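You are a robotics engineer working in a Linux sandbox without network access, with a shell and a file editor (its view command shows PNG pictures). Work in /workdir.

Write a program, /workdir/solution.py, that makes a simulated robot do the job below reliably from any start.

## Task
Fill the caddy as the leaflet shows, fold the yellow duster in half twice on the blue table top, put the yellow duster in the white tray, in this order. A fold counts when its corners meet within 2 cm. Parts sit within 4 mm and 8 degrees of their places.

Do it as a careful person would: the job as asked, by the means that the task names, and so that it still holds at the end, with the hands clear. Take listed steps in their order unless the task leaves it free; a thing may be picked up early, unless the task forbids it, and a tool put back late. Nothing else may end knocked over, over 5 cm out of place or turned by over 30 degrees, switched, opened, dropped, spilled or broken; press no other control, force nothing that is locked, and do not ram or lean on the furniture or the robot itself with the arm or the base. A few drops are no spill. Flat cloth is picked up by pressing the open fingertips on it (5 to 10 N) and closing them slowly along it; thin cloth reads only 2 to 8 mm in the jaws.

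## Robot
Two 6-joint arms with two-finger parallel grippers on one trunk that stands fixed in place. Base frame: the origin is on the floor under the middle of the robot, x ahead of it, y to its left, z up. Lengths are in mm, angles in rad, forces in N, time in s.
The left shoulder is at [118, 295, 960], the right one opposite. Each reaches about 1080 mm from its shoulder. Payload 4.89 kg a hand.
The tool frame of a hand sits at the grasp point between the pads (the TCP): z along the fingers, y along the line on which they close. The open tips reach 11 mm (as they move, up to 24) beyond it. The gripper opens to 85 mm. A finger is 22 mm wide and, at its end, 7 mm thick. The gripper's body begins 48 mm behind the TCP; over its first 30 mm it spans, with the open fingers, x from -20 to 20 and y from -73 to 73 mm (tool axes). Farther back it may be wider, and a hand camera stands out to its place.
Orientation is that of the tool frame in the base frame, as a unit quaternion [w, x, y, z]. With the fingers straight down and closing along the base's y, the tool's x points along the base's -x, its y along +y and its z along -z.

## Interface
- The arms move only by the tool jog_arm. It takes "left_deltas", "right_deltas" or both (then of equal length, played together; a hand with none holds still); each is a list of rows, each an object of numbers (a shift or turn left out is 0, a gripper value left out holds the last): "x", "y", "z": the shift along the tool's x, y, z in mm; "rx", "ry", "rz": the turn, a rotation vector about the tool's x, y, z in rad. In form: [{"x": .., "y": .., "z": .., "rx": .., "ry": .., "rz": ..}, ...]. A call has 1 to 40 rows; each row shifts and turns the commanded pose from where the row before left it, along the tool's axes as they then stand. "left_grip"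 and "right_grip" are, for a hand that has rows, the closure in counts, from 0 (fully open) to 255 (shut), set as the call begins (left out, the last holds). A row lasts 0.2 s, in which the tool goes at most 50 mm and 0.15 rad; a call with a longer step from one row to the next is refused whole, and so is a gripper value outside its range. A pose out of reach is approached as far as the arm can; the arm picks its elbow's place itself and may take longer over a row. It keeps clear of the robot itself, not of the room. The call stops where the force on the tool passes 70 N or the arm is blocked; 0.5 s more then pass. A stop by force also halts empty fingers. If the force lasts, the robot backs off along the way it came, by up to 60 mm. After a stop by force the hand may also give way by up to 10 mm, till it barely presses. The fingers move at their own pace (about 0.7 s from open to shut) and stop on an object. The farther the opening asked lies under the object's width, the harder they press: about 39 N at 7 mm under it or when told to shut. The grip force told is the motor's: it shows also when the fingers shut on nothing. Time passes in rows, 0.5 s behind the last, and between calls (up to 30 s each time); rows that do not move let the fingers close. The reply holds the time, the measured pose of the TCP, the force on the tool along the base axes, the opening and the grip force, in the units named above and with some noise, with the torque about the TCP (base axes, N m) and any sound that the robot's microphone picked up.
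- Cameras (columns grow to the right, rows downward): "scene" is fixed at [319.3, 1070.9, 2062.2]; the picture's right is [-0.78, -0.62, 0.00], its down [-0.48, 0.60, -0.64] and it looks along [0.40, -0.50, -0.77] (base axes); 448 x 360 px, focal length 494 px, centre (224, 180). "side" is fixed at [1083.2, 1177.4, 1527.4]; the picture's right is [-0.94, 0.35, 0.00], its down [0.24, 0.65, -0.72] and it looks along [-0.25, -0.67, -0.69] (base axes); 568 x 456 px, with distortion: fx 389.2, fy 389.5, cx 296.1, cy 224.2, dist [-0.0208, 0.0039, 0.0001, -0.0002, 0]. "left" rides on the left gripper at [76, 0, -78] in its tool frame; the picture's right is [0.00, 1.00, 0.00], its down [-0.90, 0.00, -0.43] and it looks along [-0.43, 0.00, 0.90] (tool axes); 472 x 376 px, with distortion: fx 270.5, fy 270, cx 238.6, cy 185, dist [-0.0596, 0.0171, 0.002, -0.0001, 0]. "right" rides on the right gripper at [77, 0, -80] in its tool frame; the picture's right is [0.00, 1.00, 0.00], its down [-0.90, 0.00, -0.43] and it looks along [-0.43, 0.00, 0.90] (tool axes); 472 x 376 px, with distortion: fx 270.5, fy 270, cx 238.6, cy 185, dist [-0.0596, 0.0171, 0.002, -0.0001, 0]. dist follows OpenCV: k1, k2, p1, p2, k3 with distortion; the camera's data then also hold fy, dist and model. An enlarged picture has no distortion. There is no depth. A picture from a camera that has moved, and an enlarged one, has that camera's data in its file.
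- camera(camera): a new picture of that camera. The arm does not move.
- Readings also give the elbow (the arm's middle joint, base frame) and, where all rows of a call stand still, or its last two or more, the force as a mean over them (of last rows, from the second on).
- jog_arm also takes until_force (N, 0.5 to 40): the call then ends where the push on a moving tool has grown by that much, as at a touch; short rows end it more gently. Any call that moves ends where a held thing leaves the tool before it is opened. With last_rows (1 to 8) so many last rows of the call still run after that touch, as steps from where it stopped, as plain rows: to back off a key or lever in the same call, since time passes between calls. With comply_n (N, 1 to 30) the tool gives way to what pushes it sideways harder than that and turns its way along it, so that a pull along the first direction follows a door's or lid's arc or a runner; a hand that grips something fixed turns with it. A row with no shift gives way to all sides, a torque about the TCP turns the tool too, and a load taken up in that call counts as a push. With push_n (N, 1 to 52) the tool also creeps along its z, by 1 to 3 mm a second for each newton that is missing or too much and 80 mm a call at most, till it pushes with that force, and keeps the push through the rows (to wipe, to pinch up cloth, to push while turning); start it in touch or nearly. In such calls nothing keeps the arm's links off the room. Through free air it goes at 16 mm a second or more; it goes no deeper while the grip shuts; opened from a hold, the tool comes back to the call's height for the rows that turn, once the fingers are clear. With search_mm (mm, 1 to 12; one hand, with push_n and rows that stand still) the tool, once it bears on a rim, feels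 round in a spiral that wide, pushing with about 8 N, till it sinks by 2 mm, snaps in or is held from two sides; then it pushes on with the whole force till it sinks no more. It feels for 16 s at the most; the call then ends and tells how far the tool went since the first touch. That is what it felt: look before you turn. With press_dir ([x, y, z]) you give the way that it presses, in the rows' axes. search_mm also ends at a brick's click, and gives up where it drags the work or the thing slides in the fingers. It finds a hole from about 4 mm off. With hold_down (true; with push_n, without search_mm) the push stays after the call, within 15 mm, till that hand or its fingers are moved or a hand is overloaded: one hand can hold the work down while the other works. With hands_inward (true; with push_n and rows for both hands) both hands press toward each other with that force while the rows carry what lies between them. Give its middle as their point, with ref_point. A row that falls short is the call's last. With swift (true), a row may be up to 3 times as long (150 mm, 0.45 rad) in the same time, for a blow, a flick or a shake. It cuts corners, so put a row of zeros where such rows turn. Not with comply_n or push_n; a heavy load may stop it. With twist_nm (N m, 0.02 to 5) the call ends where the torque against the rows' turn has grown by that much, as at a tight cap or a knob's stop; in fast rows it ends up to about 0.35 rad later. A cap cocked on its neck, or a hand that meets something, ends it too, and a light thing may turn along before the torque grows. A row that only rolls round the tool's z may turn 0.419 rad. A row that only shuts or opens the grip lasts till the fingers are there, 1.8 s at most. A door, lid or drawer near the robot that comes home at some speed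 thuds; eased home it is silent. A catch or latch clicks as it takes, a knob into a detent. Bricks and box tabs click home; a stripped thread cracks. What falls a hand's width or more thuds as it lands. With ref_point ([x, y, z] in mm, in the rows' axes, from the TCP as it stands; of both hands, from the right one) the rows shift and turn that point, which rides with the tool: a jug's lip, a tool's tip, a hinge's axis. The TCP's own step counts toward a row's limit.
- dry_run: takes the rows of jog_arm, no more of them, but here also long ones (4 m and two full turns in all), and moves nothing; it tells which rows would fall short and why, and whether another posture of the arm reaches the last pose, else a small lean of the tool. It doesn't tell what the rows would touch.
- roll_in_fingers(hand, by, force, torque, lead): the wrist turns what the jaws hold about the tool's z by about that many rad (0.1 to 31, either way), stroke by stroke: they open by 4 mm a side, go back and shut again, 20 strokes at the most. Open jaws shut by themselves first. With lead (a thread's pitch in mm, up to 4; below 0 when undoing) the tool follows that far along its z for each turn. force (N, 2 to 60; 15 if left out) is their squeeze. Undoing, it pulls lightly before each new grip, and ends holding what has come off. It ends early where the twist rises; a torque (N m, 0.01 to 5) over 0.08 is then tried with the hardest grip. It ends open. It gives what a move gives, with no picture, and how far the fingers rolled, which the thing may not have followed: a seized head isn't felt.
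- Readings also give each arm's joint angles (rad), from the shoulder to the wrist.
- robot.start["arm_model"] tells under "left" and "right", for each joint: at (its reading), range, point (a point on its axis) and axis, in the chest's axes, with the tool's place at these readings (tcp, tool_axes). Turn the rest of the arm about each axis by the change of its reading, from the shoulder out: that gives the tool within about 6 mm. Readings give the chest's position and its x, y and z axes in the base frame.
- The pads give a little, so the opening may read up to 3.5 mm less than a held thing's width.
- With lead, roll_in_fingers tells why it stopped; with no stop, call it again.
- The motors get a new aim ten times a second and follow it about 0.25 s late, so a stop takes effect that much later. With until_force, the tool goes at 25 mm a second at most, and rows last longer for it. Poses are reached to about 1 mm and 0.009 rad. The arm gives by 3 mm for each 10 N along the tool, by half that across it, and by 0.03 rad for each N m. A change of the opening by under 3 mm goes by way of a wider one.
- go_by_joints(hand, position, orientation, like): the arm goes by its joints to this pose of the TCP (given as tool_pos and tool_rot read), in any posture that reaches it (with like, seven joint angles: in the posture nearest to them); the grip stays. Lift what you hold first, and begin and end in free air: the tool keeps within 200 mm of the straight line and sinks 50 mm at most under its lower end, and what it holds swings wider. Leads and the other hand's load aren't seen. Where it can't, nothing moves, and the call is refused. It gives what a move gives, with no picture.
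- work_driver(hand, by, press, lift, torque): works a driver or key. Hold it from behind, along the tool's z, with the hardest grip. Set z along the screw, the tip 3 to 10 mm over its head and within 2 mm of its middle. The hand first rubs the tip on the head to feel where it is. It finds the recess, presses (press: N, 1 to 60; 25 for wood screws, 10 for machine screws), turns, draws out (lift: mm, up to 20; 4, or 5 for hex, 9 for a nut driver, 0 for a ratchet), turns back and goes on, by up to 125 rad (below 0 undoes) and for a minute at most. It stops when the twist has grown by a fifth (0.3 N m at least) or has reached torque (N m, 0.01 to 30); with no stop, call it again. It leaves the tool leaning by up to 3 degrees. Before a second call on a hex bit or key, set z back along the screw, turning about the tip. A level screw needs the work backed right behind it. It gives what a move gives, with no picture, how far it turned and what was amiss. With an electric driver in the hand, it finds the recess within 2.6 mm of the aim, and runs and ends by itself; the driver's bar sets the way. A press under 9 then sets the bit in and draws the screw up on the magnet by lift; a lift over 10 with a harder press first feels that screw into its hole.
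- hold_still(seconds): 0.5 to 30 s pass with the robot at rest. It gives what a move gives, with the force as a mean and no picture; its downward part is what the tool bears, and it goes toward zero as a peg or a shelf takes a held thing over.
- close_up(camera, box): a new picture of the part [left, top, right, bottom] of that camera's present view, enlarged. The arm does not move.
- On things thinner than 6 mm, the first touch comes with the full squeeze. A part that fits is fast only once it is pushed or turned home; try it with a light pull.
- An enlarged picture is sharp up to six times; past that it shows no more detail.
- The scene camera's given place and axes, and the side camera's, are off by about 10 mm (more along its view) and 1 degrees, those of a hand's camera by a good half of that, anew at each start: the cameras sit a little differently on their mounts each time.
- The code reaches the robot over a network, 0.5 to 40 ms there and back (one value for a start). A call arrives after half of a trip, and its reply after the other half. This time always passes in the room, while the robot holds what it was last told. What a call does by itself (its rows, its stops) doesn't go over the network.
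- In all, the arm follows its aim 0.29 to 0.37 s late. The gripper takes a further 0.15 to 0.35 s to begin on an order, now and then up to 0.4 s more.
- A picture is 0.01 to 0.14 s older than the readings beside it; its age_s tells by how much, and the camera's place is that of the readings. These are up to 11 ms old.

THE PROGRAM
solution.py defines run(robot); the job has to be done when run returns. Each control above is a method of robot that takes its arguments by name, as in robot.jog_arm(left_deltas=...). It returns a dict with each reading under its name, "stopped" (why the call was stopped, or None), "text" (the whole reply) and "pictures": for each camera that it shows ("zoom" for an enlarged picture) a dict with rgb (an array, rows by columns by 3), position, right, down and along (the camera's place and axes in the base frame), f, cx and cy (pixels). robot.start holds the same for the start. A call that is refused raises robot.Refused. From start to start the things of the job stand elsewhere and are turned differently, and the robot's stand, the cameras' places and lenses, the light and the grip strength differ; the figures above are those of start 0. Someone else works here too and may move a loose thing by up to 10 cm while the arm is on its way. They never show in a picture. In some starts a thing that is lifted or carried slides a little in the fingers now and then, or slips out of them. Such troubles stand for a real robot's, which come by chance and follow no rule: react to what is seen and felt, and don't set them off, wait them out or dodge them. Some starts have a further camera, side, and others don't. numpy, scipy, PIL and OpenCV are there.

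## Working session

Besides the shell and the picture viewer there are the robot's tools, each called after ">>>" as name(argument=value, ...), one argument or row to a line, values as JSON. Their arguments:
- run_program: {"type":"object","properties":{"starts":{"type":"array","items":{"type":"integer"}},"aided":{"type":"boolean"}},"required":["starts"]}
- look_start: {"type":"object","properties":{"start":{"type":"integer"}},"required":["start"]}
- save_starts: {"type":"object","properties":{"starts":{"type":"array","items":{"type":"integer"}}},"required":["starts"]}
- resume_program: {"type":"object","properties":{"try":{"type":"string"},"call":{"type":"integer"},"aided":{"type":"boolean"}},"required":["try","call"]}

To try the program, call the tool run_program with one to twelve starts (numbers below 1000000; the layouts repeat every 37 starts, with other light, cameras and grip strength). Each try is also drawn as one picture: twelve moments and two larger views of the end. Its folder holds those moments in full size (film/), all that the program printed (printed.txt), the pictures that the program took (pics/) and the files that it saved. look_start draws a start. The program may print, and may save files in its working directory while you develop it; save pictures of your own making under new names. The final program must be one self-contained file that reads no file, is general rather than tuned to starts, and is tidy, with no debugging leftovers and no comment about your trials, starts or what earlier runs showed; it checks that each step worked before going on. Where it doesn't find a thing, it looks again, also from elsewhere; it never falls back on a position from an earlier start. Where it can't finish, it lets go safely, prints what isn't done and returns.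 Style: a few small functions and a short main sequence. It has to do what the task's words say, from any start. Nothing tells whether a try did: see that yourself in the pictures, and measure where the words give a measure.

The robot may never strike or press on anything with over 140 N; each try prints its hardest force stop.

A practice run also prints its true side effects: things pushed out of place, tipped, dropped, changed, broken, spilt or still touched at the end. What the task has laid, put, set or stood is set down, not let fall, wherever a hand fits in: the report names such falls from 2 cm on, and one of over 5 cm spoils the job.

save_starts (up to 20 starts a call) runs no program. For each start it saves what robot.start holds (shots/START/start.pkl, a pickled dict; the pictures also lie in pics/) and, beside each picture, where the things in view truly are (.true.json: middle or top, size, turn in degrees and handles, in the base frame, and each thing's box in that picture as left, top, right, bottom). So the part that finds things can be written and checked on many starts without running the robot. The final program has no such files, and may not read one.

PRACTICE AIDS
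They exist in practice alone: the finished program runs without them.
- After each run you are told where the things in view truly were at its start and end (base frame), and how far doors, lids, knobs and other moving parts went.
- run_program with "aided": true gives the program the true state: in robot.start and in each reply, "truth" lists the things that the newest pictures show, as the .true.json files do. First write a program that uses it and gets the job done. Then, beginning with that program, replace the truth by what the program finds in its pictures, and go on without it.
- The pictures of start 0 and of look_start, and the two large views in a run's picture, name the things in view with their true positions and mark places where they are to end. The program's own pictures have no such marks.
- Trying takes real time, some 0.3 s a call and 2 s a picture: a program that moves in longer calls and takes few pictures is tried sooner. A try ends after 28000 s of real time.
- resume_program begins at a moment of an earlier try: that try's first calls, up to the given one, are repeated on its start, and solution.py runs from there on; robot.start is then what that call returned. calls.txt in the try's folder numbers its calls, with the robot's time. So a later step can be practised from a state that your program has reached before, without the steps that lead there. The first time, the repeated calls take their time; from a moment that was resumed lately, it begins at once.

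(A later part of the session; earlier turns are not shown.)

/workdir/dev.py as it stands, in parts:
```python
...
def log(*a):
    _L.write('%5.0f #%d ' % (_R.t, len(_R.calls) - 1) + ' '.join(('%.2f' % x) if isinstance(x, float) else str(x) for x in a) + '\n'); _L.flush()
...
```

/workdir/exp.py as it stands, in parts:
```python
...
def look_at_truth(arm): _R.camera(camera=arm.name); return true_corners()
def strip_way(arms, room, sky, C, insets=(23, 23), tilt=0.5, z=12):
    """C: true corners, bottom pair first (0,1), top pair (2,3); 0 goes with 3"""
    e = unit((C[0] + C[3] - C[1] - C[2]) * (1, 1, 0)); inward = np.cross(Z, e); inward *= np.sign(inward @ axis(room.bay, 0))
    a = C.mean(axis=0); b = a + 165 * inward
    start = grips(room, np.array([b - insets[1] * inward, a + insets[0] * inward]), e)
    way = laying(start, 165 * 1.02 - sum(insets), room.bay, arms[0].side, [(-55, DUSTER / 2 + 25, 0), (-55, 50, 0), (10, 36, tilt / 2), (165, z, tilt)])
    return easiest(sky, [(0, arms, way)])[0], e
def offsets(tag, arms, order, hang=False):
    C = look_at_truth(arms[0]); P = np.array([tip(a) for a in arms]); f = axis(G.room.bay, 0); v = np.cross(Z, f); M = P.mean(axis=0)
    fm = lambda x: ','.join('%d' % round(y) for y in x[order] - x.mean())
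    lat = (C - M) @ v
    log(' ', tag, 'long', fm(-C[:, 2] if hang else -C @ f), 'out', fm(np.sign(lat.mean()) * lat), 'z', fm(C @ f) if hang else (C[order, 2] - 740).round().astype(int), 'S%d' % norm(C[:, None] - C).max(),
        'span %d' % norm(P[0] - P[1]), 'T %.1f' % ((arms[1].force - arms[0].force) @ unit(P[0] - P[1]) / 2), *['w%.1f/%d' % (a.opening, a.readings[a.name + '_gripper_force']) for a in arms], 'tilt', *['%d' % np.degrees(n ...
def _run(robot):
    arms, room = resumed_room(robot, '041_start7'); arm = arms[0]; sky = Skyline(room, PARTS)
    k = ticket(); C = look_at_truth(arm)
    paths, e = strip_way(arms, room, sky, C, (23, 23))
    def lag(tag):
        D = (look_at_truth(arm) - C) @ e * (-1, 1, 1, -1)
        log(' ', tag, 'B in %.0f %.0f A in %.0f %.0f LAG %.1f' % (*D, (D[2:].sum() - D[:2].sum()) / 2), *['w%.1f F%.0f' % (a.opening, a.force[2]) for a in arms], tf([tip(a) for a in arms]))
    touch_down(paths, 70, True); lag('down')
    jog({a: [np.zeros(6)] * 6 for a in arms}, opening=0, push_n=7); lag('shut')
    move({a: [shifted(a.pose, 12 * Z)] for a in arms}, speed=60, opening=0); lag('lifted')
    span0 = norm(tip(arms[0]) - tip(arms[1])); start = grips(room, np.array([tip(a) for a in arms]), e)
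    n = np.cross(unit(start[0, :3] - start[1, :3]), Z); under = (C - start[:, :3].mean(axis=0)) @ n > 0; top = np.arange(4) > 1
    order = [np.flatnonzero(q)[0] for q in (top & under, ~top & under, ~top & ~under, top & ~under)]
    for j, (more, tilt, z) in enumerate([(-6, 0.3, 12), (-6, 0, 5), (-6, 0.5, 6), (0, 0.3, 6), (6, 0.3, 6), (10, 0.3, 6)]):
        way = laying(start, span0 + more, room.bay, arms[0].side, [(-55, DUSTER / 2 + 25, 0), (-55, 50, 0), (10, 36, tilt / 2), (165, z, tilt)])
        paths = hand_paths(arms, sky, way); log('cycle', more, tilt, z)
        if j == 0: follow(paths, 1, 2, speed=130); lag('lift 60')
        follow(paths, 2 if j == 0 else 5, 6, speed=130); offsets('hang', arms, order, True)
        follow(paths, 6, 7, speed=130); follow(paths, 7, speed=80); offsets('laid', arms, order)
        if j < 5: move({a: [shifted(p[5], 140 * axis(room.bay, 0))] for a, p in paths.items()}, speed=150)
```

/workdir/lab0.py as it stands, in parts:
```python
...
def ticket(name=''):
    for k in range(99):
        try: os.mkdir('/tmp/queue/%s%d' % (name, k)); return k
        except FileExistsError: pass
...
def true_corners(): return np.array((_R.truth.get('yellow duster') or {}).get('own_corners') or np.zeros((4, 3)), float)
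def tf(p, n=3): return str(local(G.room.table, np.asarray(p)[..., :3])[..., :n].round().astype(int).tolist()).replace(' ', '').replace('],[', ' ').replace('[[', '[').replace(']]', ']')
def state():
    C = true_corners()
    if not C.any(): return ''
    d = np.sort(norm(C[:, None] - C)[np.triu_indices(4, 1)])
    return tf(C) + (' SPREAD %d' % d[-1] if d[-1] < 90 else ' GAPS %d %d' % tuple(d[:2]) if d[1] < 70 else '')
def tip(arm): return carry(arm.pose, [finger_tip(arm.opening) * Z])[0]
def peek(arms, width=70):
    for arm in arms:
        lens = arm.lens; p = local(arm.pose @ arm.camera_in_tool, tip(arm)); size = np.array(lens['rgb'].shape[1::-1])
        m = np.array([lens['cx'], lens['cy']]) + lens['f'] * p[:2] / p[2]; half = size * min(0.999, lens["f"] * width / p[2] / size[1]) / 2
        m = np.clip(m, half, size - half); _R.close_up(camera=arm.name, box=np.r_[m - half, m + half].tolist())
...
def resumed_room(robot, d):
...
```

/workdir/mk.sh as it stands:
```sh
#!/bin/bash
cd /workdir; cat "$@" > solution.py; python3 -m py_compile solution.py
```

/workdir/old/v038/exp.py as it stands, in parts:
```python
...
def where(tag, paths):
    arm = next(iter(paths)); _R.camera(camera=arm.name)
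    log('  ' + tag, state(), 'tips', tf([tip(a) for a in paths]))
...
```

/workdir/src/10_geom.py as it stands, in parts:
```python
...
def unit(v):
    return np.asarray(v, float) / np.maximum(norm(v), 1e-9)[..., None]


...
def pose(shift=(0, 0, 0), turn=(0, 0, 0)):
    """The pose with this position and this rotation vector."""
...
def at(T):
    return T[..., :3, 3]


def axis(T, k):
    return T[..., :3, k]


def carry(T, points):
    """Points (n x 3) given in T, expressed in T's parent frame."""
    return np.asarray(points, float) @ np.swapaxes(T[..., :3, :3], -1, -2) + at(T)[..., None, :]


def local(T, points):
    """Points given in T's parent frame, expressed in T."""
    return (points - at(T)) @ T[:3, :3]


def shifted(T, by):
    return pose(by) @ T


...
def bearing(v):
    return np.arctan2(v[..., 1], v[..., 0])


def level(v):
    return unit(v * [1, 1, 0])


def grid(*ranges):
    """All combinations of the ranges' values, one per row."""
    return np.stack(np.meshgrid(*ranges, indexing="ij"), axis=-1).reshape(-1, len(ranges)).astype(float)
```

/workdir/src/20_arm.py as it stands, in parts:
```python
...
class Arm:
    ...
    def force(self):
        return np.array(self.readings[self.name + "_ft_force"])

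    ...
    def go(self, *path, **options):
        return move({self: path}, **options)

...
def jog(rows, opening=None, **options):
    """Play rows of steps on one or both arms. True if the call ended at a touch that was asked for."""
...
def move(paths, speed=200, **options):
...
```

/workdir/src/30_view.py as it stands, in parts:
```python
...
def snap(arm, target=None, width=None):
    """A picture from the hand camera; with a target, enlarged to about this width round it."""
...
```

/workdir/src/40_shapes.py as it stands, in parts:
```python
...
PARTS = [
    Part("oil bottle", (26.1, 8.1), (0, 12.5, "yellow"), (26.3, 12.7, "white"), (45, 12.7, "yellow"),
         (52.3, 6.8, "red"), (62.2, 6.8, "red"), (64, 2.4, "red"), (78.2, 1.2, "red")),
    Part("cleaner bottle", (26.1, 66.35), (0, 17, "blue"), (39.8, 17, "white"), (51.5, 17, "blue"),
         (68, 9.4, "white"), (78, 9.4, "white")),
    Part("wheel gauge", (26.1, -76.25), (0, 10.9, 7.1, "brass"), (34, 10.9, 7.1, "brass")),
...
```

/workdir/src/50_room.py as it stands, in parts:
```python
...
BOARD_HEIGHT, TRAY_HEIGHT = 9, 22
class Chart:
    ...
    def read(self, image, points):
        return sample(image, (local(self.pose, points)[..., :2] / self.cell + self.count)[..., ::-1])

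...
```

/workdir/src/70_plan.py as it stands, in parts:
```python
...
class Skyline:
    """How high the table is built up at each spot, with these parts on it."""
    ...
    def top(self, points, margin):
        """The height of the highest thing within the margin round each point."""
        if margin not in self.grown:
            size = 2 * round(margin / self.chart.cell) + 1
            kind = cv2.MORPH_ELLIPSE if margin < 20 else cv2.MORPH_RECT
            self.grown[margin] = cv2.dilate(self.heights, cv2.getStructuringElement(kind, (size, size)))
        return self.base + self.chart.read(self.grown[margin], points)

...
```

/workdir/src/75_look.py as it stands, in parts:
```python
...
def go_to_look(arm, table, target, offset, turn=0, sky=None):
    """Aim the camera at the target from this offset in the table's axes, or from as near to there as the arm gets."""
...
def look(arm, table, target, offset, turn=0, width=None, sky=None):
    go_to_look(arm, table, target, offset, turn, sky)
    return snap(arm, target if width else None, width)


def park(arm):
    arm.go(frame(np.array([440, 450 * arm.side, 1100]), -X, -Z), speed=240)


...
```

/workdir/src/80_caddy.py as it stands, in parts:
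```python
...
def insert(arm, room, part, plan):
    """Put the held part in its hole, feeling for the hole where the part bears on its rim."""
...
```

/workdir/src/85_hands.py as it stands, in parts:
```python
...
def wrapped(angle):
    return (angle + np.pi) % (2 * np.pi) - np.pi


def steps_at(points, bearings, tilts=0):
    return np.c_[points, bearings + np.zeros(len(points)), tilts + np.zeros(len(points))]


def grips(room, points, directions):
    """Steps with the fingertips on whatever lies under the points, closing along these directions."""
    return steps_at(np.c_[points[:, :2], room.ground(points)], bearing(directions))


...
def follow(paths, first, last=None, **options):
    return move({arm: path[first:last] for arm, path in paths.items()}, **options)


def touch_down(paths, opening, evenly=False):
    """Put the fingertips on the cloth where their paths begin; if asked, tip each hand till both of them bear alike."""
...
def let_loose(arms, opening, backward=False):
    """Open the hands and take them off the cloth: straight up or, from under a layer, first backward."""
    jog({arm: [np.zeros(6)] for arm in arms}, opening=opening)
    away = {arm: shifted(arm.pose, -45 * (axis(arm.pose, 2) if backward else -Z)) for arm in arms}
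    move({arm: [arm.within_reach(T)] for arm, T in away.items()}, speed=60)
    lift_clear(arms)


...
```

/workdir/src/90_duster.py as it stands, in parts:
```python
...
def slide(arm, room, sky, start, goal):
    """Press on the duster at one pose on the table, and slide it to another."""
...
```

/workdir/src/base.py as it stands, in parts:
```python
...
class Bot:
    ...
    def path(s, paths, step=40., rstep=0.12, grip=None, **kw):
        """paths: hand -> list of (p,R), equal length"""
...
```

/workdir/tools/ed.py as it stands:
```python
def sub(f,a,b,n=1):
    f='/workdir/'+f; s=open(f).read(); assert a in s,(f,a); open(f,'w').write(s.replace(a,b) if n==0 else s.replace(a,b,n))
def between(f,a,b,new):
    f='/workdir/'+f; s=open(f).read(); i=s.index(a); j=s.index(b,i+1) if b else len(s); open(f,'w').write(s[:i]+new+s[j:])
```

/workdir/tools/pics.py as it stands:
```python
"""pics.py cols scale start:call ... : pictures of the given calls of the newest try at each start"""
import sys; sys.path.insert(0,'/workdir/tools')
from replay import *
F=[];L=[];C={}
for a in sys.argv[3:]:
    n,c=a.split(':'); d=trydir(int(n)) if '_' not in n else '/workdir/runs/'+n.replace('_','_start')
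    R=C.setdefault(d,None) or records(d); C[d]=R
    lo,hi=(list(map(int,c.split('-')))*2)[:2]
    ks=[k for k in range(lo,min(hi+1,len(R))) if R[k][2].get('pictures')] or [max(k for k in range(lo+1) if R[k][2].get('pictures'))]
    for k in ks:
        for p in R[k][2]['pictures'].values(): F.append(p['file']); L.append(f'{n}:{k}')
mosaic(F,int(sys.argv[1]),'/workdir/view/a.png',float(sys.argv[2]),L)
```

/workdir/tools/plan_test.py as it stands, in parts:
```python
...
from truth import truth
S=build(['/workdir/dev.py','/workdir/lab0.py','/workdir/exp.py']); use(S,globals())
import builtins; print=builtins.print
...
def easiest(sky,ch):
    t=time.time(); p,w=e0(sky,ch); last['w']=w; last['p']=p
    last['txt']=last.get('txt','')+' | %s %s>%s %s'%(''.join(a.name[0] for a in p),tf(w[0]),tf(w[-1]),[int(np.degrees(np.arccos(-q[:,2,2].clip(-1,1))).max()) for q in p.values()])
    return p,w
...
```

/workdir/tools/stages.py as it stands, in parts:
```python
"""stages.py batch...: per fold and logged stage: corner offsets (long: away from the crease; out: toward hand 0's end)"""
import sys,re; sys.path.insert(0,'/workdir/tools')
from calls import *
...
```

View /workdir/view/a.png

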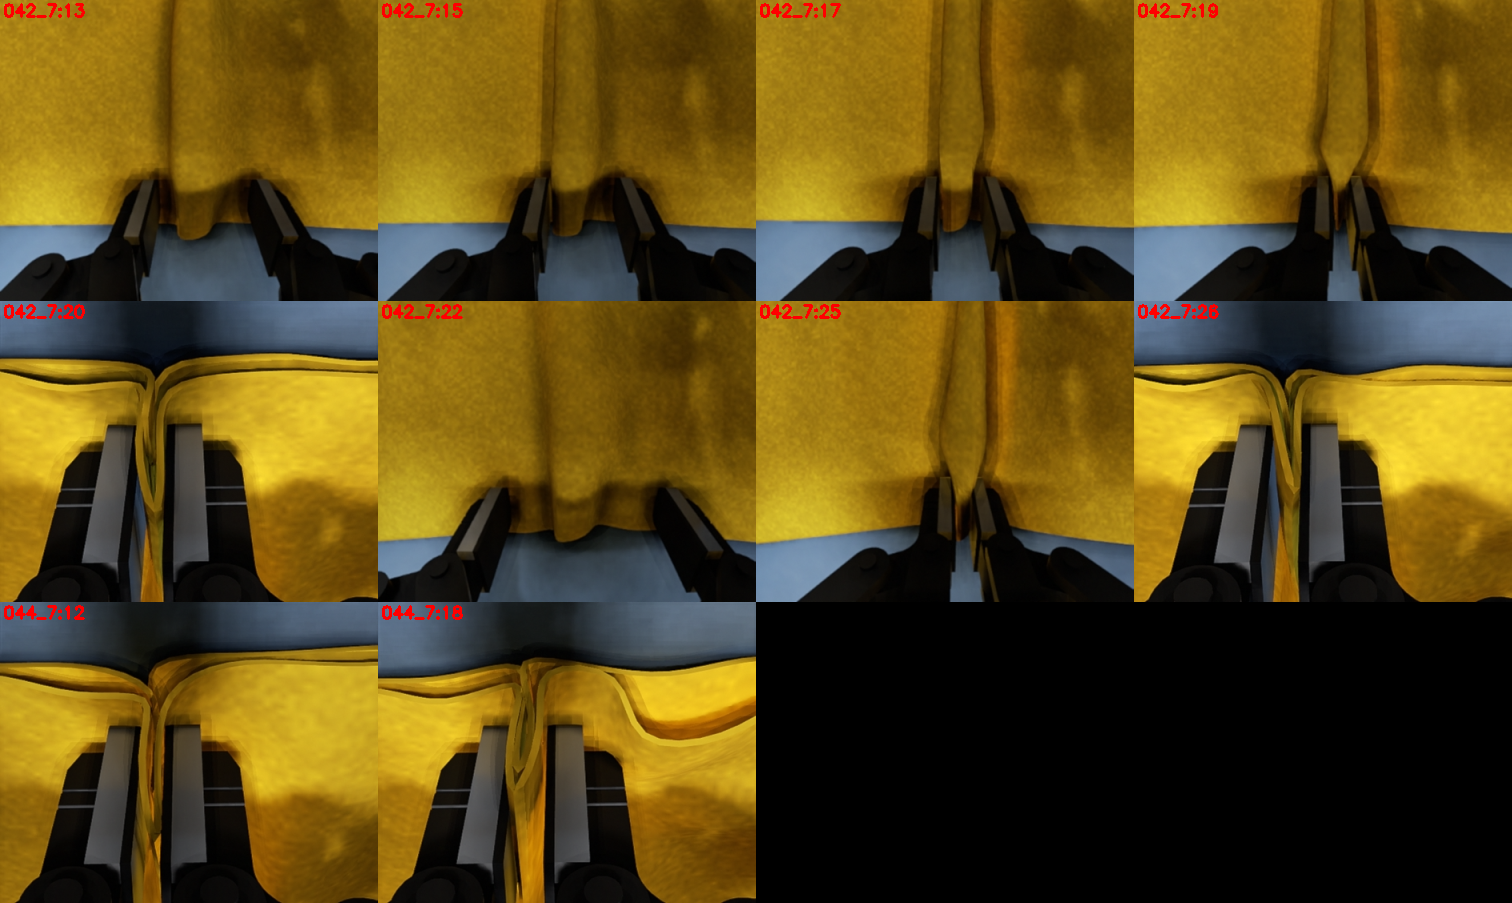

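```bash
cd /workdir
python3 - <<'EOF'
s=open('/workdir/exp.py').read()
a=s.index('def _run(')
s=s[:a]+'''def still(arms, n): return {a: [np.zeros(6)] * n for a in arms}
def gather(arms, to=20):
    jog(still(arms, 5), opening=to, push_n=7)
    move({a: [shifted(a.pose, 3.5 * Z)] for a in arms}, speed=60)
    jog(still(arms, 1), opening=0)
def tray_try(arm, room, sky, order, inset, opening):
    C = look_at_truth(arm); view = snap(arm); O = C.mean(axis=0); bay = room.bay
    out = unit(-axis(bay, 0) + np.sign(local(bay, O)[1]) * axis(bay, 1)); tipx = O + out * (C @ out - O @ out).max()
    start, choices = grips(room, tipx[None] - inset * out, out), []
    leg = min(opening / 2, inset) - 4; hang = 238 - inset - opening / 2; end = 119 - inset - opening / 2 + 4
    for lane in room.tray @ pose((4 - TRAY_HEIGHT) * Z, np.outer(np.arange(1, 8, 2) * np.pi / 4, Z)):
        turn = wrapped(bearing(axis(lane, 0)) - bearing(out))
        down = [steps_at(carry(lane, [(x, 0, z)]), bearing(out) + turn) for x, z in ((-250, hang + 45), (-230, hang), (-170, hang * 0.75), (-100, hang * 0.55), (end - 60, 55), (end, 14))]
        way = [start, start + (0, 0, 60, 0, 0), start + np.r_[-80 * out[:2], hang + 45, 0, 0], *down]
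        choices.append((0.3 * abs(turn) + 20 * np.mean(sky.top(carry(lane, grid(np.linspace(-260, -170, 5), [-50, 0, 50], [0])), 10) > sky.base + 30), [arm], way))
    paths, way = easiest(sky, choices); where = lambda tag: (look_at_truth(arm), log(' ', tag, state(), tf(tip(arm)), 'w%.1f' % arm.opening))
    touch_down(paths, opening, inset > opening / 2); where('down')
    jog(still([arm], 6), opening=0, push_n=7); arm.go(shifted(arm.pose, 12 * Z), speed=60, opening=0); where('pinched')
    follow(paths, 1, 4, speed=150); where('hanging'); follow(paths, 4, speed=100); where('laid')
    arm.go(shifted(arm.pose, -20 * Z), speed=25, until_force=3)
    ahead = level(way[-1, 0, :3] - way[-2, 0, :3])
    jog({arm: [np.r_[leg / 3 * ahead @ arm.pose[:3, :3], 0, 0, 0]] * 3 + [np.zeros(6)] * 2}, opening=opening, push_n=4); where('opened')
    arm.go(shifted(arm.pose, 100 * Z)); where('off')
    look(arm, room.table, at(room.tray), (-60, 0, 400), sky=sky); log('in tray', state(), local(room.tray, true_corners())[:, :2].round().astype(int).tolist())
def _run(robot):
    arms, room = resumed_room(robot, '041_start7'); arm = arms[0]; sky = Skyline(room, PARTS)
    k = ticket(); C = look_at_truth(arm); log('variant', k)
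    paths, e = strip_way(arms, room, sky, C, (23, 23), 0.4, 10)
    def lag(tag):
        D = (look_at_truth(arm) - C) @ e * (-1, 1, 1, -1)
        log(' ', tag, 'B in %.0f %.0f A in %.0f %.0f LAG %.1f' % (*D, (D[2:].sum() - D[:2].sum()) / 2), *['w%.1f F%.0f' % (a.opening, a.force[2]) for a in arms], tf([tip(a) for a in arms]))
    touch_down(paths, (76, 45, 45)[k % 3], True)
    if k % 3 == 1:
        jog(still(arms, 4), opening=20, push_n=7); lag('seed'); peek(arms[1:], 60)
        move({a: [shifted(a.pose, 8 * Z)] for a in arms}); jog(still(arms, 1), opening=74)
        for a in arms: a.go(shifted(a.pose, -30 * Z), speed=25, until_force=4)
        jog(still(arms, 3), push_n=8); peek(arms[1:], 60)
    gather(arms); lag('shut'); peek(arms[1:], 60)
    start = np.array([tip(a) for a in arms]); n = np.cross(unit(start[0] - start[1]), Z); under = (C - start.mean(axis=0)) @ n > 0; top = np.arange(4) > 1
    order = [np.flatnonzero(q)[0] for q in (top & under, ~top & under, ~top & ~under, top & ~under)]
    follow(paths, 1, 7, speed=130); follow(paths, 7, speed=80); offsets('laid', arms, order)
    if not all(map(holds_cloth, arms)): return
    let_loose(arms, 22, backward=True); park(arms[1])
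    slide(arm, room, sky, *room.bay @ pose(np.outer((140, 200), X))); look(arm, room.table, carry(room.bay, [130 * X])[0], (0, 0, 400), sky=sky)
    tray_try(arm, room, sky, order, *((52, 70), (25, 80), (38, 60))[k % 3])
'''
open('/workdir/exp.py','w').write(s)
EOF
./mk.sh src/[0-9]*.py dev.py lab0.py exp.py; rm -rf /tmp/queue; mkdir /tmp/queue; cat src/30_view.py src/50_room.py
```

```text
# ---------------------------------------------------------------- pictures

CAMERA_AT = np.array([76.5, 0, -79])
CLEAR_SIGHT = unit([-0.23, 0, 1])


TABLE_TINT = np.array([0.81, 1, 1.21])

# Ranges of hue in degrees, of saturation and of brightness
COLOURS = {
    "table": (195, 228, 0.17, 0.5, 35, 999), "wood": (27, 52, 0.25, 0.7, 70, 999), "yellow": (33, 64, 0.66, 1, 45, 999),
    "blue": (208, 245, 0.5, 1, 25, 999), "red": (-12, 12, 0.55, 1, 45, 999), "black": (-60, 300, 0, 1, 0, 52),
    "white": (-60, 300, 0, 0.2, 85, 999), "pink": (-55, -4, 0.28, 1, 40, 999), "orange": (6, 27, 0.5, 1, 40, 999),
    "brass": (26, 110, 0.12, 1, 15, 999), "bristle": (8, 65, 0.45, 1, 15, 999), "brown": (0, 34, 0.2, 1, 0, 999),
}


class View:
    """A picture without distortion, with the pose of its camera."""

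    def __init__(self, picture, arm=None, in_the_way=()):
        rgb, self.f, self.centre = picture["rgb"], picture["f"], np.array([picture["cx"], picture["cy"]])
        if "dist" in picture:
            lens = lambda fy: np.array([[self.f, 0, self.centre[0]], [0, fy, self.centre[1]], [0, 0, 1]])
            rgb = cv2.undistort(rgb, lens(picture["fy"]), np.array(picture["dist"], float), None, lens(self.f))
        self.rgb, self.size, self.arm = rgb.astype(np.float32), np.array(rgb.shape[1::-1]), arm
        self.told = frame(np.array(picture["position"]), np.array(picture["right"]), np.array(picture["along"]))
        self.clear, self.balance = np.ones(rgb.shape[:2], np.float32), None
        for ball in in_the_way:
            if local(self.camera, ball)[2] > 0:
                self.clear[self.outline(ball[None], 100 / self.pixel_size(ball))] = 0
        if arm:
            for finger in finger_points(arm.opening):
                for piece in (finger[:, 2] > -28, (finger[:, 2] < -20) & (finger[:, 2] > -45)):
                    self.clear[self.outline(carry(arm.pose, finger[piece]), self.f / 40)] = 0
        self.sort_colours()

    def sort_colours(self):
        """Take out the colour cast, as the blue table shows it, and mark the pixels of each colour."""
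        rgb = cv2.GaussianBlur(self.rgb, (0, 0), 0.7)
        owner = self.arm or self
        if owner.balance is None:
            tints = rgb[(rgb[..., 1] > 60) & (self.clear > 0)]
            tints = tints[np.argsort(tints[:, 2] / (tints[:, 0] + 1))][int(0.92 * len(tints)):]
            owner.balance = TABLE_TINT / np.median(tints / tints[:, 1:2], axis=0)
        hsv = cv2.cvtColor(rgb * owner.balance.astype(np.float32), cv2.COLOR_RGB2HSV)
        hsv[..., 0] = (hsv[..., 0] + 60) % 360 - 60
        self.shows = {name: cv2.inRange(hsv, np.float32(r[::2]), np.float32(r[1::2])) > 0 for name, r in COLOURS.items()}

    @property
    def camera(self):
        return self.told @ self.arm.mount_error if self.arm else self.told

    def project(self, points):
        lens = np.array([[self.f, 0, self.centre[0], 0], [0, self.f, self.centre[1], 0], [0, 0, 1, 0]])
        matrix = np.float32(lens @ np.linalg.inv(self.camera))
        p = matrix[:, :3] @ np.float32(points).reshape(-1, 3).T + matrix[:, 3:]
        return (p[:2] / np.maximum(p[2], 1e-3)).T.reshape(np.shape(points)[:-1] + (2,))

    def on_plane(self, pixels, height):
        """Where the pixels' rays meet the level plane at this height."""
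        rays = np.insert((pixels - self.centre) / self.f, 2, 1, axis=-1) @ self.camera[:3, :3].T
        return at(self.camera) + rays * (height - at(self.camera)[2]) / rays[..., 2:]

    def pixel_size(self, point):
        return norm(point - at(self.camera)) / self.f

    def outline(self, points, margin=0):
        """The pixels within the points' convex outline, grown by a margin in pixels."""
        mask = np.zeros(self.rgb.shape[:2], np.uint8)
        hull = cv2.convexHull(np.clip(self.project(points), -9999, 9999).round().astype(np.int32))
        cv2.fillConvexPoly(mask, hull, 1)
        return cv2.distanceTransform(1 - mask, cv2.DIST_L2, 3) <= margin

    def without(self, solids):
        """The same picture, with the outlines of these solids left out."""
        view = copy.copy(self)
        for corners in solids:
            view.clear = view.clear * ~self.outline(corners, 1)
        return view


def sample(image, pixels):
    """The image's values at fractional pixels; zero outside of it."""
    flat = np.clip(pixels, -9, 9999).reshape(-1, 2).astype(np.float32)
    padded = np.resize(flat, (len(flat) // 1024 + 1, 1024, 2))
    values = cv2.remap(np.asarray(image, np.float32), padded, None, cv2.INTER_LINEAR)
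    return values.reshape((-1,) + image.shape[2:])[:len(flat)].reshape(pixels.shape[:-1] + image.shape[2:])


def snap(arm, target=None, width=None):
    """A picture from the hand camera; with a target, enlarged to about this width round it."""
    arm.readings.update(arm.robot.hold_still(seconds=0.5))
    if target is None:
        return View(arm.robot.camera(camera=arm.name)["pictures"][arm.name], arm)
    lens = arm.lens
    camera = arm.pose @ arm.camera_in_tool @ arm.mount_error
    p, size = local(camera, target), np.array(lens["rgb"].shape[1::-1])
    middle = np.array([lens["cx"], lens["cy"]]) + lens["f"] * p[:2] / p[2]
    half = size * np.clip(lens["f"] * width / p[2] / size[1], 1 / 6, 1) / 2
    middle = np.clip(middle, half, size - half)
    box = np.clip(np.r_[middle - half, middle + half], 0, np.r_[size, size])
    return View(arm.robot.close_up(camera=arm.name, box=box.tolist())["pictures"]["zoom"], arm)


def sight_pose(eye, target, yaw):
    """The tool pose that has the camera at eye and the target clear of the fingers in its picture."""
    upright = frame(np.zeros(3), -heading(np.float64(yaw)), -Z)
    now, wanted = upright[:3, :3] @ CLEAR_SIGHT, unit(target - eye)
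    swing = unit(np.cross(now, wanted)) * np.arccos(np.clip(now @ wanted, -1, 1))
    return pose(eye, swing) @ upright @ pose(-CAMERA_AT)


# ---------------------------------------------------------------- the table and the big things on it

TABLE_HEIGHT = 740
TABLE_HALF, BOARD_HALF, TRAY_HALF = np.array([310, 600]), np.array([150, 110]), np.array([110, 110])
BOARD_HEIGHT, TRAY_HEIGHT = 9, 22


class Chart:
    """Square cells on a level rectangle round a pose."""

    def __init__(self, T, half, cell):
        self.pose, self.cell, self.count = T, cell, np.ceil(np.divide(half, cell)).astype(int)
        self.shape = tuple(2 * self.count + 1)
        self.own = grid(*(cell * np.arange(-n, n + 1) for n in self.count), [0]).reshape(self.shape + (3,))
        self.points = carry(T, self.own)

    def read(self, image, points):
        return sample(image, (local(self.pose, points)[..., :2] / self.cell + self.count)[..., ::-1])

    def share(self, views, image_of):
        """For each cell, the mean of the views' images there, and the number of views that see it."""
        total = seen = 0
        for view in views:
            pixels = view.project(self.points)
            total, seen = total + sample(image_of(view) * view.clear, pixels), seen + sample(view.clear, pixels)
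        return total / np.maximum(seen, 0.01), seen

    def best_match(self, evidence, pattern, radius, yaws):
        """The pose at which a pattern, a function of points in its own frame, agrees best with the evidence."""
        patch = Chart(np.eye(4), (radius, radius), self.cell).own
        found = []
        for yaw in yaws:
            kernel = pattern(local(pose(turn=yaw * Z), patch)).astype(np.float32)
            match = cv2.filter2D(np.float32(evidence), -1, kernel / np.abs(kernel).sum(), borderType=cv2.BORDER_CONSTANT)
            found.append((match.max(), yaw, np.unravel_index(match.argmax(), match.shape)))
        quality, yaw, cell = max(found)
        return self.pose @ pose(self.own[cell], yaw * Z), quality


def outside(points, half):
    """How far points lie outside of a rectangle round the origin; negative inside."""
    return np.max(np.abs(points[..., :2]) - half, axis=-1)


def find_rectangle(views, colour, half, chart):
    """The pose of a rectangle of this colour on the chart, and how well it matches."""
    def pattern(points):
        distance = outside(points, half) / chart.cell
        return np.interp(distance, (-0.5, 0.5, 4, 5), (1, -0.5, -0.5, 0))

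    share, _ = chart.share(views, lambda view: view.shows[colour])
    return chart.best_match(share, pattern, norm(half) + 5 * chart.cell, np.radians(np.arange(-90, 90, 2)))


def locate(views, colour, half, chart):
    """The pose of a level rectangle of this colour, fitted to its edges."""
    T, match = find_rectangle(views, colour, half, chart)
    if match < 0.2:
        raise Trouble(f"no {colour} rectangle was found")
    outline = Shape((0, *half, colour), (0.01, *half, colour))
    return fit_edges(outline, facing_away(T), views, (20, 20, 12, 6, 3), (9, 9, 0, 0, 0, 0.03))[0]


def facing_away(T):
    """The same level rectangle, with its x axis pointing away from the robot."""
    return T if axis(T, 0) @ at(T) > 0 else T @ pose(turn=np.pi * Z)


def blobs(mask):
    """The mask's connected pieces, largest first."""
    labels, _ = ndimage.label(mask)
    return (labels == k + 1 for k in np.argsort(-np.bincount(labels.ravel())[1:]))


def box(T, half, depth):
    """The corners of a box whose top is centred on T."""
    return carry(T, grid([-half[0], half[0]], [-half[1], half[1]], [0, -depth]))


def depth_in(mask):
    """For each cell of the mask, the distance in cells to the nearest cell outside of it."""
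    return cv2.distanceTransform(np.uint8(mask), cv2.DIST_L2, 5)


def wide_pieces(mask, radius):
    """What is wider than twice the radius in the mask, with its corners."""
    core = depth_in(mask) > radius
    return ndimage.binary_propagation(core, mask=mask & (depth_in(~core) < 3 * radius))


def duster_pixels(view):
    yellow = ndimage.binary_fill_holes(view.shows["yellow"] & (view.clear > 0))
    return wide_pieces(yellow, 22 / view.pixel_size(view.on_plane(view.centre, TABLE_HEIGHT)))


def find_caddy(view, table):
    """The pose of the caddy's top, told by its dark holes, and how well they match."""
    rims = cKDTree(CADDY.points)

    def pattern(points):
        distance, k = rims.query(points)
        return np.clip(dot(points - CADDY.points[k], CADDY.outward[k]) / 2, -1, 1) * (distance < 7)

    chart = Chart(shifted(table, (BOARD_HEIGHT + CADDY.height) * Z), TABLE_HALF, 2)
    red, _ = chart.share([view], lambda view: view.rgb[..., 0])
    warm, _ = chart.share([view], lambda view: view.shows["wood"] | view.shows["orange"])
    contrast = (red - ndimage.gaussian_filter(red, 6)) * (ndimage.uniform_filter(warm, 9) > 0.6)
    return chart.best_match(contrast, pattern, 110, np.radians(np.arange(-180, 180, 4)))


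class Room:
    """Where the table and the big things on it are."""

    def __init__(self, table):
        self.table, self.chart, self.fine = table, Chart(table, TABLE_HALF + 100, 4), Chart(table, TABLE_HALF + 100, 1.2)
        self.board = self.caddy = self.tray = self.bay = None
        self.clutter = self.duster = np.zeros(self.chart.shape, bool)

    def on(self, points, *things):
        """Whether the points lie over one of these things."""
        halves = {"table": TABLE_HALF, "board": BOARD_HALF, "caddy": CADDY.half, "tray": TRAY_HALF}
        return np.any([outside(local(getattr(self, name), points), halves[name]) < 0 for name in things], axis=0)

    def ground(self, points):
        """The height of the table, the board or the caddy under the points."""
        heights = np.full(points.shape[:-1], at(self.table)[2])
        for name in ("board", "caddy"):
            heights[self.on(points, name)] = at(getattr(self, name))[2]
        return heights

    def map_duster(self, views):
        share, seen = self.chart.share(views, duster_pixels)
        self.duster = np.where(seen > 0.5, share > 0.6, self.duster) & self.on(self.chart.points, "table")

    def map_clutter(self, views):
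        """Mark all else that hides the table top; the wall behind counts too."""
        points = self.chart.points
        hidden = self.chart.share(views, lambda view: view.shows["table"])[0] < 0.3
        hidden &= self.on(points, "table") | (self.chart.own[..., 0] > 0)
        known = ndimage.binary_dilation(self.on(points, "board", "tray") | self.duster, iterations=4)
        self.clutter = wide_pieces(hidden & ~known, 35 / self.chart.cell)

    def weigh(self, view):
        """Note for each colour how much each pixel speaks for a part of that colour."""
        seen = view.on_plane(grid(*map(np.arange, view.size)).reshape(*view.size, 2).swapaxes(0, 1), at(self.table)[2])
        caddy = view.outline(box(self.caddy, CADDY.half, CADDY.height), 2)
        wood = view.shows["wood"] & (caddy | view.outline(box(self.board, BOARD_HALF, BOARD_HEIGHT), 2))
        free = (view.clear > 0) & ~(caddy & view.shows["brown"])
        bare = free & (outside(local(self.table, seen), TABLE_HALF) < -10)
        bare &= self.chart.read(self.clutter | self.duster, seen) == 0
        bare &= ~view.outline(box(self.tray, TRAY_HALF, TRAY_HEIGHT), 3)
        bare &= ~ndimage.binary_dilation(duster_pixels(view), iterations=2)
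        bare &= np.abs(outside(local(self.board, seen), BOARD_HALF + 4)) > 6 * view.shows["black"] - 1
        against = np.where(view.shows["table"], -1, np.where(wood, -0.5, -0.2)) * bare
        view.evidence = {colour: np.float32(np.where(shows & ~wood, free if colour in ("pink", "blue") else bare, against))
                         for colour, shows in view.shows.items()}
```

>>> resume_program(
  try="041_start7",
  call=217,
  aided=true,
)

```text
start 7: the program ran to its end; ended at 528 s after 56 calls; force stops 0; side effects: none; picture: runs/046_start7/film.png
truly, at the start (base frame, mm): cleaner bottle middle [730.0, 492.0, 788.0], turned -90.0 degrees; oil bottle middle [720.0, 360.0, 788.0], turned -25.0 degrees; graphite tube middle [730.0, 425.0, 794.0], turned -90.0 degrees; wheel gauge middle [587.0, 400.0, 751.0], turned 139.0 degrees; grease pot middle [815.0, 203.0, 757.0], turned 7.0 degrees; abrasive block middle [730.0, 200.0, 756.0], turned -85.0 degrees; wheel brush middle [661.0, 404.0, 767.0], turned -16.0 degrees; yellow duster middle [723.0, 95.0, 758.0], its own corners [[765.0, 120.0, 741.0], [810.0, 53.0, 763.0], [641.0, 91.0, 741.0], [654.0, 184.0, 741.0]], 23% lying open; blue table top top [880.0, 150.0, 740.0], turned -90.0 degrees; white tray inside top [770.0, -251.0, 744.0], turned -94.0 degrees; small parts board middle [765.0, 420.0, 744.0], turned -90.0 degrees; white tray middle [770.0, -251.0, 751.0], turned -94.0 degrees; track care caddy middle [848.0, 420.0, 760.0], turned -90.0 degrees
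truly, at the end (base frame, mm): cleaner bottle middle [730.0, 492.0, 788.0], turned -90.0 degrees; oil bottle middle [720.0, 360.0, 788.0], turned -25.0 degrees; graphite tube middle [730.0, 425.0, 794.0], turned -90.0 degrees; wheel gauge middle [587.0, 400.0, 751.0], turned 139.0 degrees; grease pot middle [619.0, 588.0, 757.0], turned 7.0 degrees; abrasive block middle [671.0, 588.0, 756.0], turned -85.0 degrees; wheel brush middle [661.0, 404.0, 767.0], turned -16.0 degrees; yellow duster middle [780.0, -262.0, 750.0], its own corners [[833.0, -214.0, 745.0], [835.0, -218.0, 747.0], [835.0, -220.0, 748.0], [832.0, -163.0, 750.0]], 27% lying open; blue table top top [880.0, 150.0, 740.0], turned -90.0 degrees; white tray inside top [770.0, -251.0, 744.0], turned -94.0 degrees; white tray middle [770.0, -251.0, 751.0], turned -94.0 degrees
```

```bash
cd /workdir; d=$(ls -d runs/* | tail -1); echo $d; cat $d/log.txt | cut -c1-200
```

```text
runs/046_start7
  422 #1 variant 0
  422 #2  way strip_way lr [-134,-31 -253,-29] [-145,25 -145,-97] lean [[22, 31], [14, 27]]
  448 #12   shut B in 34 29 A in 30 35 LAG 1.0 w3.9 F2 w5.6 F6 [-131,-31,6 -255,-28,6]
  459 #16   laid long 2,5,2,-9 out -17,-16,15,17 z [ 1  3  1 14] S37 span 120 T 0.3 w3.9/33 w4.5/32 tilt 21 22
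  468 #21  way slide l [-170,-36] [-110,-36] lean [[0, 0]]
  487 #35  way tray_try l [-186,-99] [-82,-377] lean [[0, 22]]
  499 #41   down [-215,-144,0 -219,-111,1 -216,-111,0 -209,-144,3] SPREAD 34 [-185,-97,2] w71.4
  507 #44   pinched [-196,-109,0 -198,-86,8 -195,-87,10 -192,-119,2] SPREAD 34 [-185,-98,11] w6.3
  514 #46   hanging [-284,-567,185 -283,-580,207 -286,-578,207 -286,-552,188] SPREAD 33 [-297,-567,204] w6.0
  519 #48   laid [-66,-372,4 -68,-387,25 -71,-385,26 -71,-358,9] SPREAD 33 [-81,-374,23] w6.0
  522 #51   opened [-48,-362,4 -46,-366,6 -46,-368,7 -48,-311,9] SPREAD 57 [-60,-353,21] w70.0
  524 #53   off [-48,-362,4 -46,-366,6 -46,-368,7 -48,-311,9] SPREAD 57 [-58,-354,121] w70.0
  528 #56 in tray [-48,-362,4 -46,-366,6 -46,-368,7 -48,-311,9] SPREAD 57 [[-42, 59], [-38, 61], [-36, 61], [-93, 54]]
  528 #56 end, cpu 2.79
```

```bash
cd /workdir; python3 tools/pics.py 4 0.8 046_7:1-56
```

```text
(no output)
```

View /workdir/view/a.png

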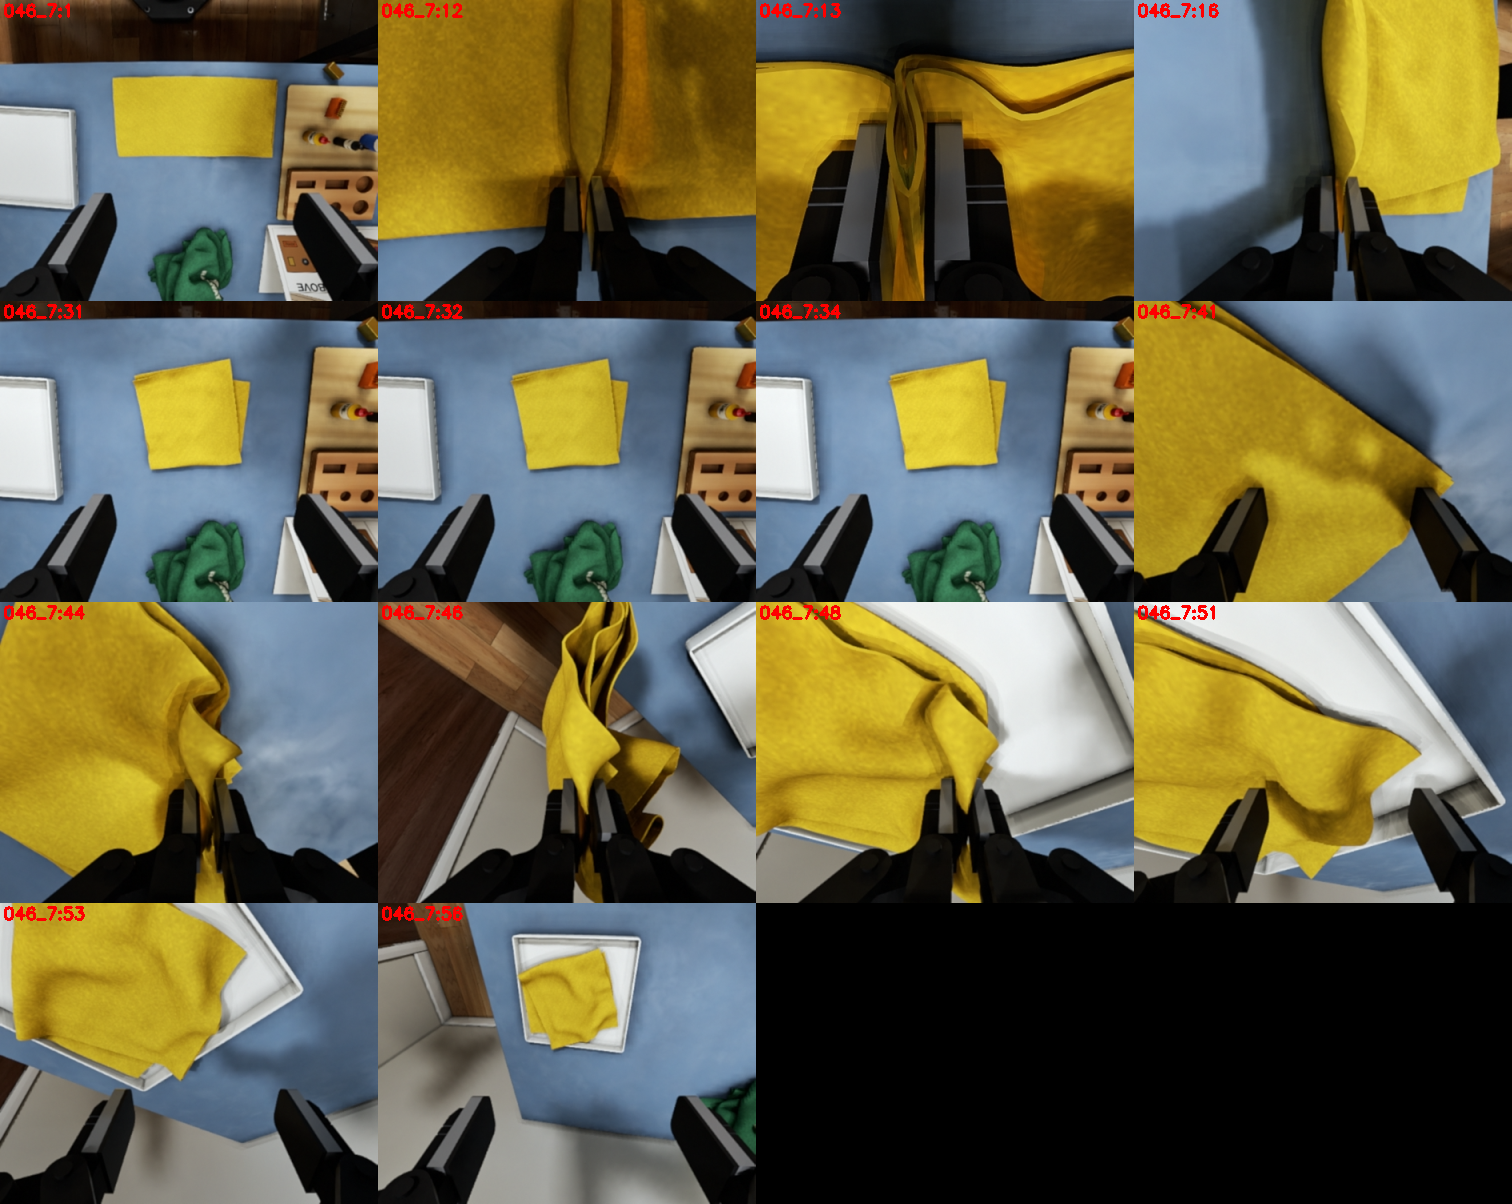

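```bash
cd /workdir
python3 - <<'EOF'
import sys; sys.path.insert(0,'/workdir/tools')
from ed import *
between('exp.py',"    arm.go(shifted(arm.pose, -20 * Z), speed=25, until_force=3)","    look(arm, room.table, at(room.tray)","    let_loose([arm], 22, backward=True)\n")
sub('exp.py',"bearing(out) + turn) for x, z in ((-250, hang + 45), (-230, hang), (-170, hang * 0.75), (-100, hang * 0.55), (end - 60, 55), (end, 14))]","bearing(out) + turn, t) for x, z, t in ((-250, hang + 45, 0), (-230, hang, 0), (-170, hang * 0.75, 0), (-100, hang * 0.55, 0.1), (end - 60, 55, 0.3), (end, 14, 0.5))]")
sub('exp.py',"end = 119 - inset - opening / 2 + 4","end = 119 - inset - opening / 2 + 12")
sub('exp.py',"((52, 70), (25, 80), (38, 60))","((52, 70), (22, 70), (16, 56))")
sub('exp.py',"    lag('shut'); peek(arms[1:], 60)" if False else "lag('shut'); peek(arms[1:], 60)","lag('shut'); peek(arms, 60)")
sub('exp.py',"look(arm, room.table, carry(room.bay, [130 * X])[0], (0, 0, 400), sky=sky)","go_to_look(arm, room.table, carry(room.bay, [130 * X])[0], (0, 0, 400), sky=sky)")
sub('exp.py',"view = snap(arm); ","")
EOF
./mk.sh src/[0-9]*.py dev.py lab0.py exp.py; ls /tmp/queue
```

```text
0
```

>>> resume_program(
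  try="041_start7",
  call=217,
  aided=true,
)

```text
start 7: the program ran to its end; ended at 527 s after 58 calls; force stops 0; side effects: none; picture: runs/047_start7/film.png
truly, at the start (base frame, mm): cleaner bottle middle [730.0, 492.0, 788.0], turned -90.0 degrees; oil bottle middle [720.0, 360.0, 788.0], turned -25.0 degrees; graphite tube middle [730.0, 425.0, 794.0], turned -90.0 degrees; wheel gauge middle [587.0, 400.0, 751.0], turned 139.0 degrees; grease pot middle [815.0, 203.0, 757.0], turned 7.0 degrees; abrasive block middle [730.0, 200.0, 756.0], turned -85.0 degrees; wheel brush middle [661.0, 404.0, 767.0], turned -16.0 degrees; yellow duster middle [723.0, 95.0, 758.0], its own corners [[765.0, 120.0, 741.0], [810.0, 53.0, 763.0], [641.0, 91.0, 741.0], [654.0, 184.0, 741.0]], 23% lying open; blue table top top [880.0, 150.0, 740.0], turned -90.0 degrees; white tray inside top [770.0, -251.0, 744.0], turned -94.0 degrees; small parts board middle [765.0, 420.0, 744.0], turned -90.0 degrees; white tray middle [770.0, -251.0, 751.0], turned -94.0 degrees; track care caddy middle [848.0, 420.0, 760.0], turned -90.0 degrees
truly, at the end (base frame, mm): cleaner bottle middle [730.0, 492.0, 788.0], turned -90.0 degrees; oil bottle middle [720.0, 360.0, 788.0], turned -25.0 degrees; graphite tube middle [730.0, 425.0, 794.0], turned -90.0 degrees; wheel gauge middle [587.0, 400.0, 751.0], turned 139.0 degrees; grease pot middle [619.0, 588.0, 757.0], turned 7.0 degrees; abrasive block middle [671.0, 588.0, 756.0], turned -85.0 degrees; wheel brush middle [661.0, 404.0, 767.0], turned -16.0 degrees; yellow duster middle [772.0, -284.0, 758.0], its own corners [[839.0, -192.0, 745.0], [836.0, -221.0, 745.0], [647.0, -354.0, 750.0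], [825.0, -156.0, 756.0]], 31% lying open; blue table top top [880.0, 150.0, 740.0], turned -90.0 degrees; white tray inside top [770.0, -251.0, 744.0], turned -94.0 degrees; white tray middle [770.0, -251.0, 751.0], turned -94.0 degrees
```

>>> resume_program(
  try="041_start7",
  call=217,
  aided=true,
)

```text
start 7: the program ran to its end; ended at 520 s after 50 calls; force stops 0; side effects: none; picture: runs/048_start7/film.png
truly, at the start (base frame, mm): cleaner bottle middle [730.0, 492.0, 788.0], turned -90.0 degrees; oil bottle middle [720.0, 360.0, 788.0], turned -25.0 degrees; graphite tube middle [730.0, 425.0, 794.0], turned -90.0 degrees; wheel gauge middle [587.0, 400.0, 751.0], turned 139.0 degrees; grease pot middle [815.0, 203.0, 757.0], turned 7.0 degrees; abrasive block middle [730.0, 200.0, 756.0], turned -85.0 degrees; wheel brush middle [661.0, 404.0, 767.0], turned -16.0 degrees; yellow duster middle [723.0, 95.0, 758.0], its own corners [[765.0, 120.0, 741.0], [810.0, 53.0, 763.0], [641.0, 91.0, 741.0], [654.0, 184.0, 741.0]], 23% lying open; blue table top top [880.0, 150.0, 740.0], turned -90.0 degrees; white tray inside top [770.0, -251.0, 744.0], turned -94.0 degrees; small parts board middle [765.0, 420.0, 744.0], turned -90.0 degrees; white tray middle [770.0, -251.0, 751.0], turned -94.0 degrees; track care caddy middle [848.0, 420.0, 760.0], turned -90.0 degrees
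truly, at the end (base frame, mm): cleaner bottle middle [730.0, 492.0, 788.0], turned -90.0 degrees; oil bottle middle [720.0, 360.0, 788.0], turned -25.0 degrees; graphite tube middle [730.0, 425.0, 794.0], turned -90.0 degrees; wheel gauge middle [587.0, 400.0, 751.0], turned 139.0 degrees; grease pot middle [619.0, 588.0, 757.0], turned 7.0 degrees; abrasive block middle [671.0, 588.0, 756.0], turned -85.0 degrees; wheel brush middle [661.0, 404.0, 767.0], turned -16.0 degrees; yellow duster middle [769.0, -267.0, 756.0], its own corners [[865.0, -173.0, 745.0], [863.0, -185.0, 745.0], [648.0, -350.0, 741.0], [847.0, -166.0, 771.0]], 32% lying open; blue table top top [880.0, 150.0, 740.0], turned -90.0 degrees; white tray inside top [770.0, -251.0, 744.0], turned -94.0 degrees; white tray middle [770.0, -251.0, 751.0], turned -94.0 degrees
```

```bash
cd /workdir; for d in $(ls -d runs/* | tail -2); do echo $d; cat $d/log.txt | cut -c1-200; done; python3 tools/pics.py 6 0.55 047_7:1-70 048_7:1-70
```

```text
runs/047_start7
  422 #1 variant 1
  422 #2  way strip_way lr [-134,-31 -253,-29] [-145,25 -145,-97] lean [[22, 31], [14, 27]]
  440 #10   seed B in 12 14 A in 14 12 LAG 0.0 w20.0 F8 w18.2 F8 [-133,-31,5 -251,-29,5]
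  454 #21   shut B in 35 44 A in 44 49 LAG 7.0 w11.0 F3 w4.3 F4 [-131,-31,5 -252,-29,6]
  465 #26   laid long 0,2,11,-12 out -5,-6,1,10 z [ 1  2  2 15] S27 span 121 T 0.9 w9.1/23 w3.9/32 tilt 21 22
  474 #31  way slide l [-170,-36] [-110,-36] lean [[0, 0]]
  490 #41  way tray_try l [-195,-124] [-53,-352] lean [[0, 31]]
  499 #45   down [-216,-134,1 -206,-127,1 -204,-128,0 -192,-142,17] SPREAD 29 [-195,-125,3] w70.4
  505 #48   pinched [-202,-119,7 -201,-118,8 -218,-141,0 -185,-144,47] SPREAD 57 [-195,-124,11] w4.0
  512 #50   hanging [-287,-573,237 -288,-574,234 -266,-486,0 -318,-533,257] GAPS 3 54 [-297,-565,234] w3.6
  518 #52   laid [-45,-359,23 -47,-360,20 -234,-502,9 -65,-314,47] GAPS 3 55 [-54,-352,24] w3.6
  527 #58 in tray [-42,-340,4 -45,-369,4 -234,-502,9 -55,-304,15] GAPS 29 40 [[-64, 63], [-35, 62], [110, -118], [-99, 47]]
  527 #58 end, cpu 3.13
runs/048_start7
  422 #1 variant 2
  422 #2  way strip_way lr [-134,-31 -253,-29] [-145,25 -145,-97] lean [[22, 31], [14, 27]]
  448 #13   shut B in 17 12 A in 12 17 LAG 0.0 w3.3 F2 w6.3 F2 [-133,-30,5 -253,-29,4]
  458 #18   laid long -5,4,3,-1 out 2,-2,0,0 z [ 1  2  3 14] S13 span 120 T 0.1 w2.8/32 w3.7/33 tilt 20 21
  467 #23  way slide l [-170,-36] [-110,-36] lean [[0, 0]]
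  484 #33  way tray_try l [-226,-109] [-43,-343] lean [[0, 26]]
  493 #37   down [-238,-119,4 -239,-117,2 -230,-121,0 -232,-118,16] SPREAD 16 [-225,-108,3] w56.7
  497 #40   pinched [-227,-108,16 -233,-113,2 -246,-133,0 -225,-109,47] SPREAD 56 [-226,-109,11] w3.0
  505 #42   hanging [-295,-566,253 -285,-569,240 -262,-468,0 -311,-549,275] GAPS 16 32 [-297,-566,247] w3.0
  511 #44   laid [-39,-343,29 -33,-347,13 -233,-498,0 -48,-323,54] GAPS 17 32 [-42,-343,23] w3.0
  520 #50 in tray [-16,-322,4 -18,-334,4 -233,-498,0 -33,-315,30] GAPS 12 32 [[-85, 88], [-73, 87], [106, -117], [-91, 70]]
  520 #50 end, cpu 2.79
```

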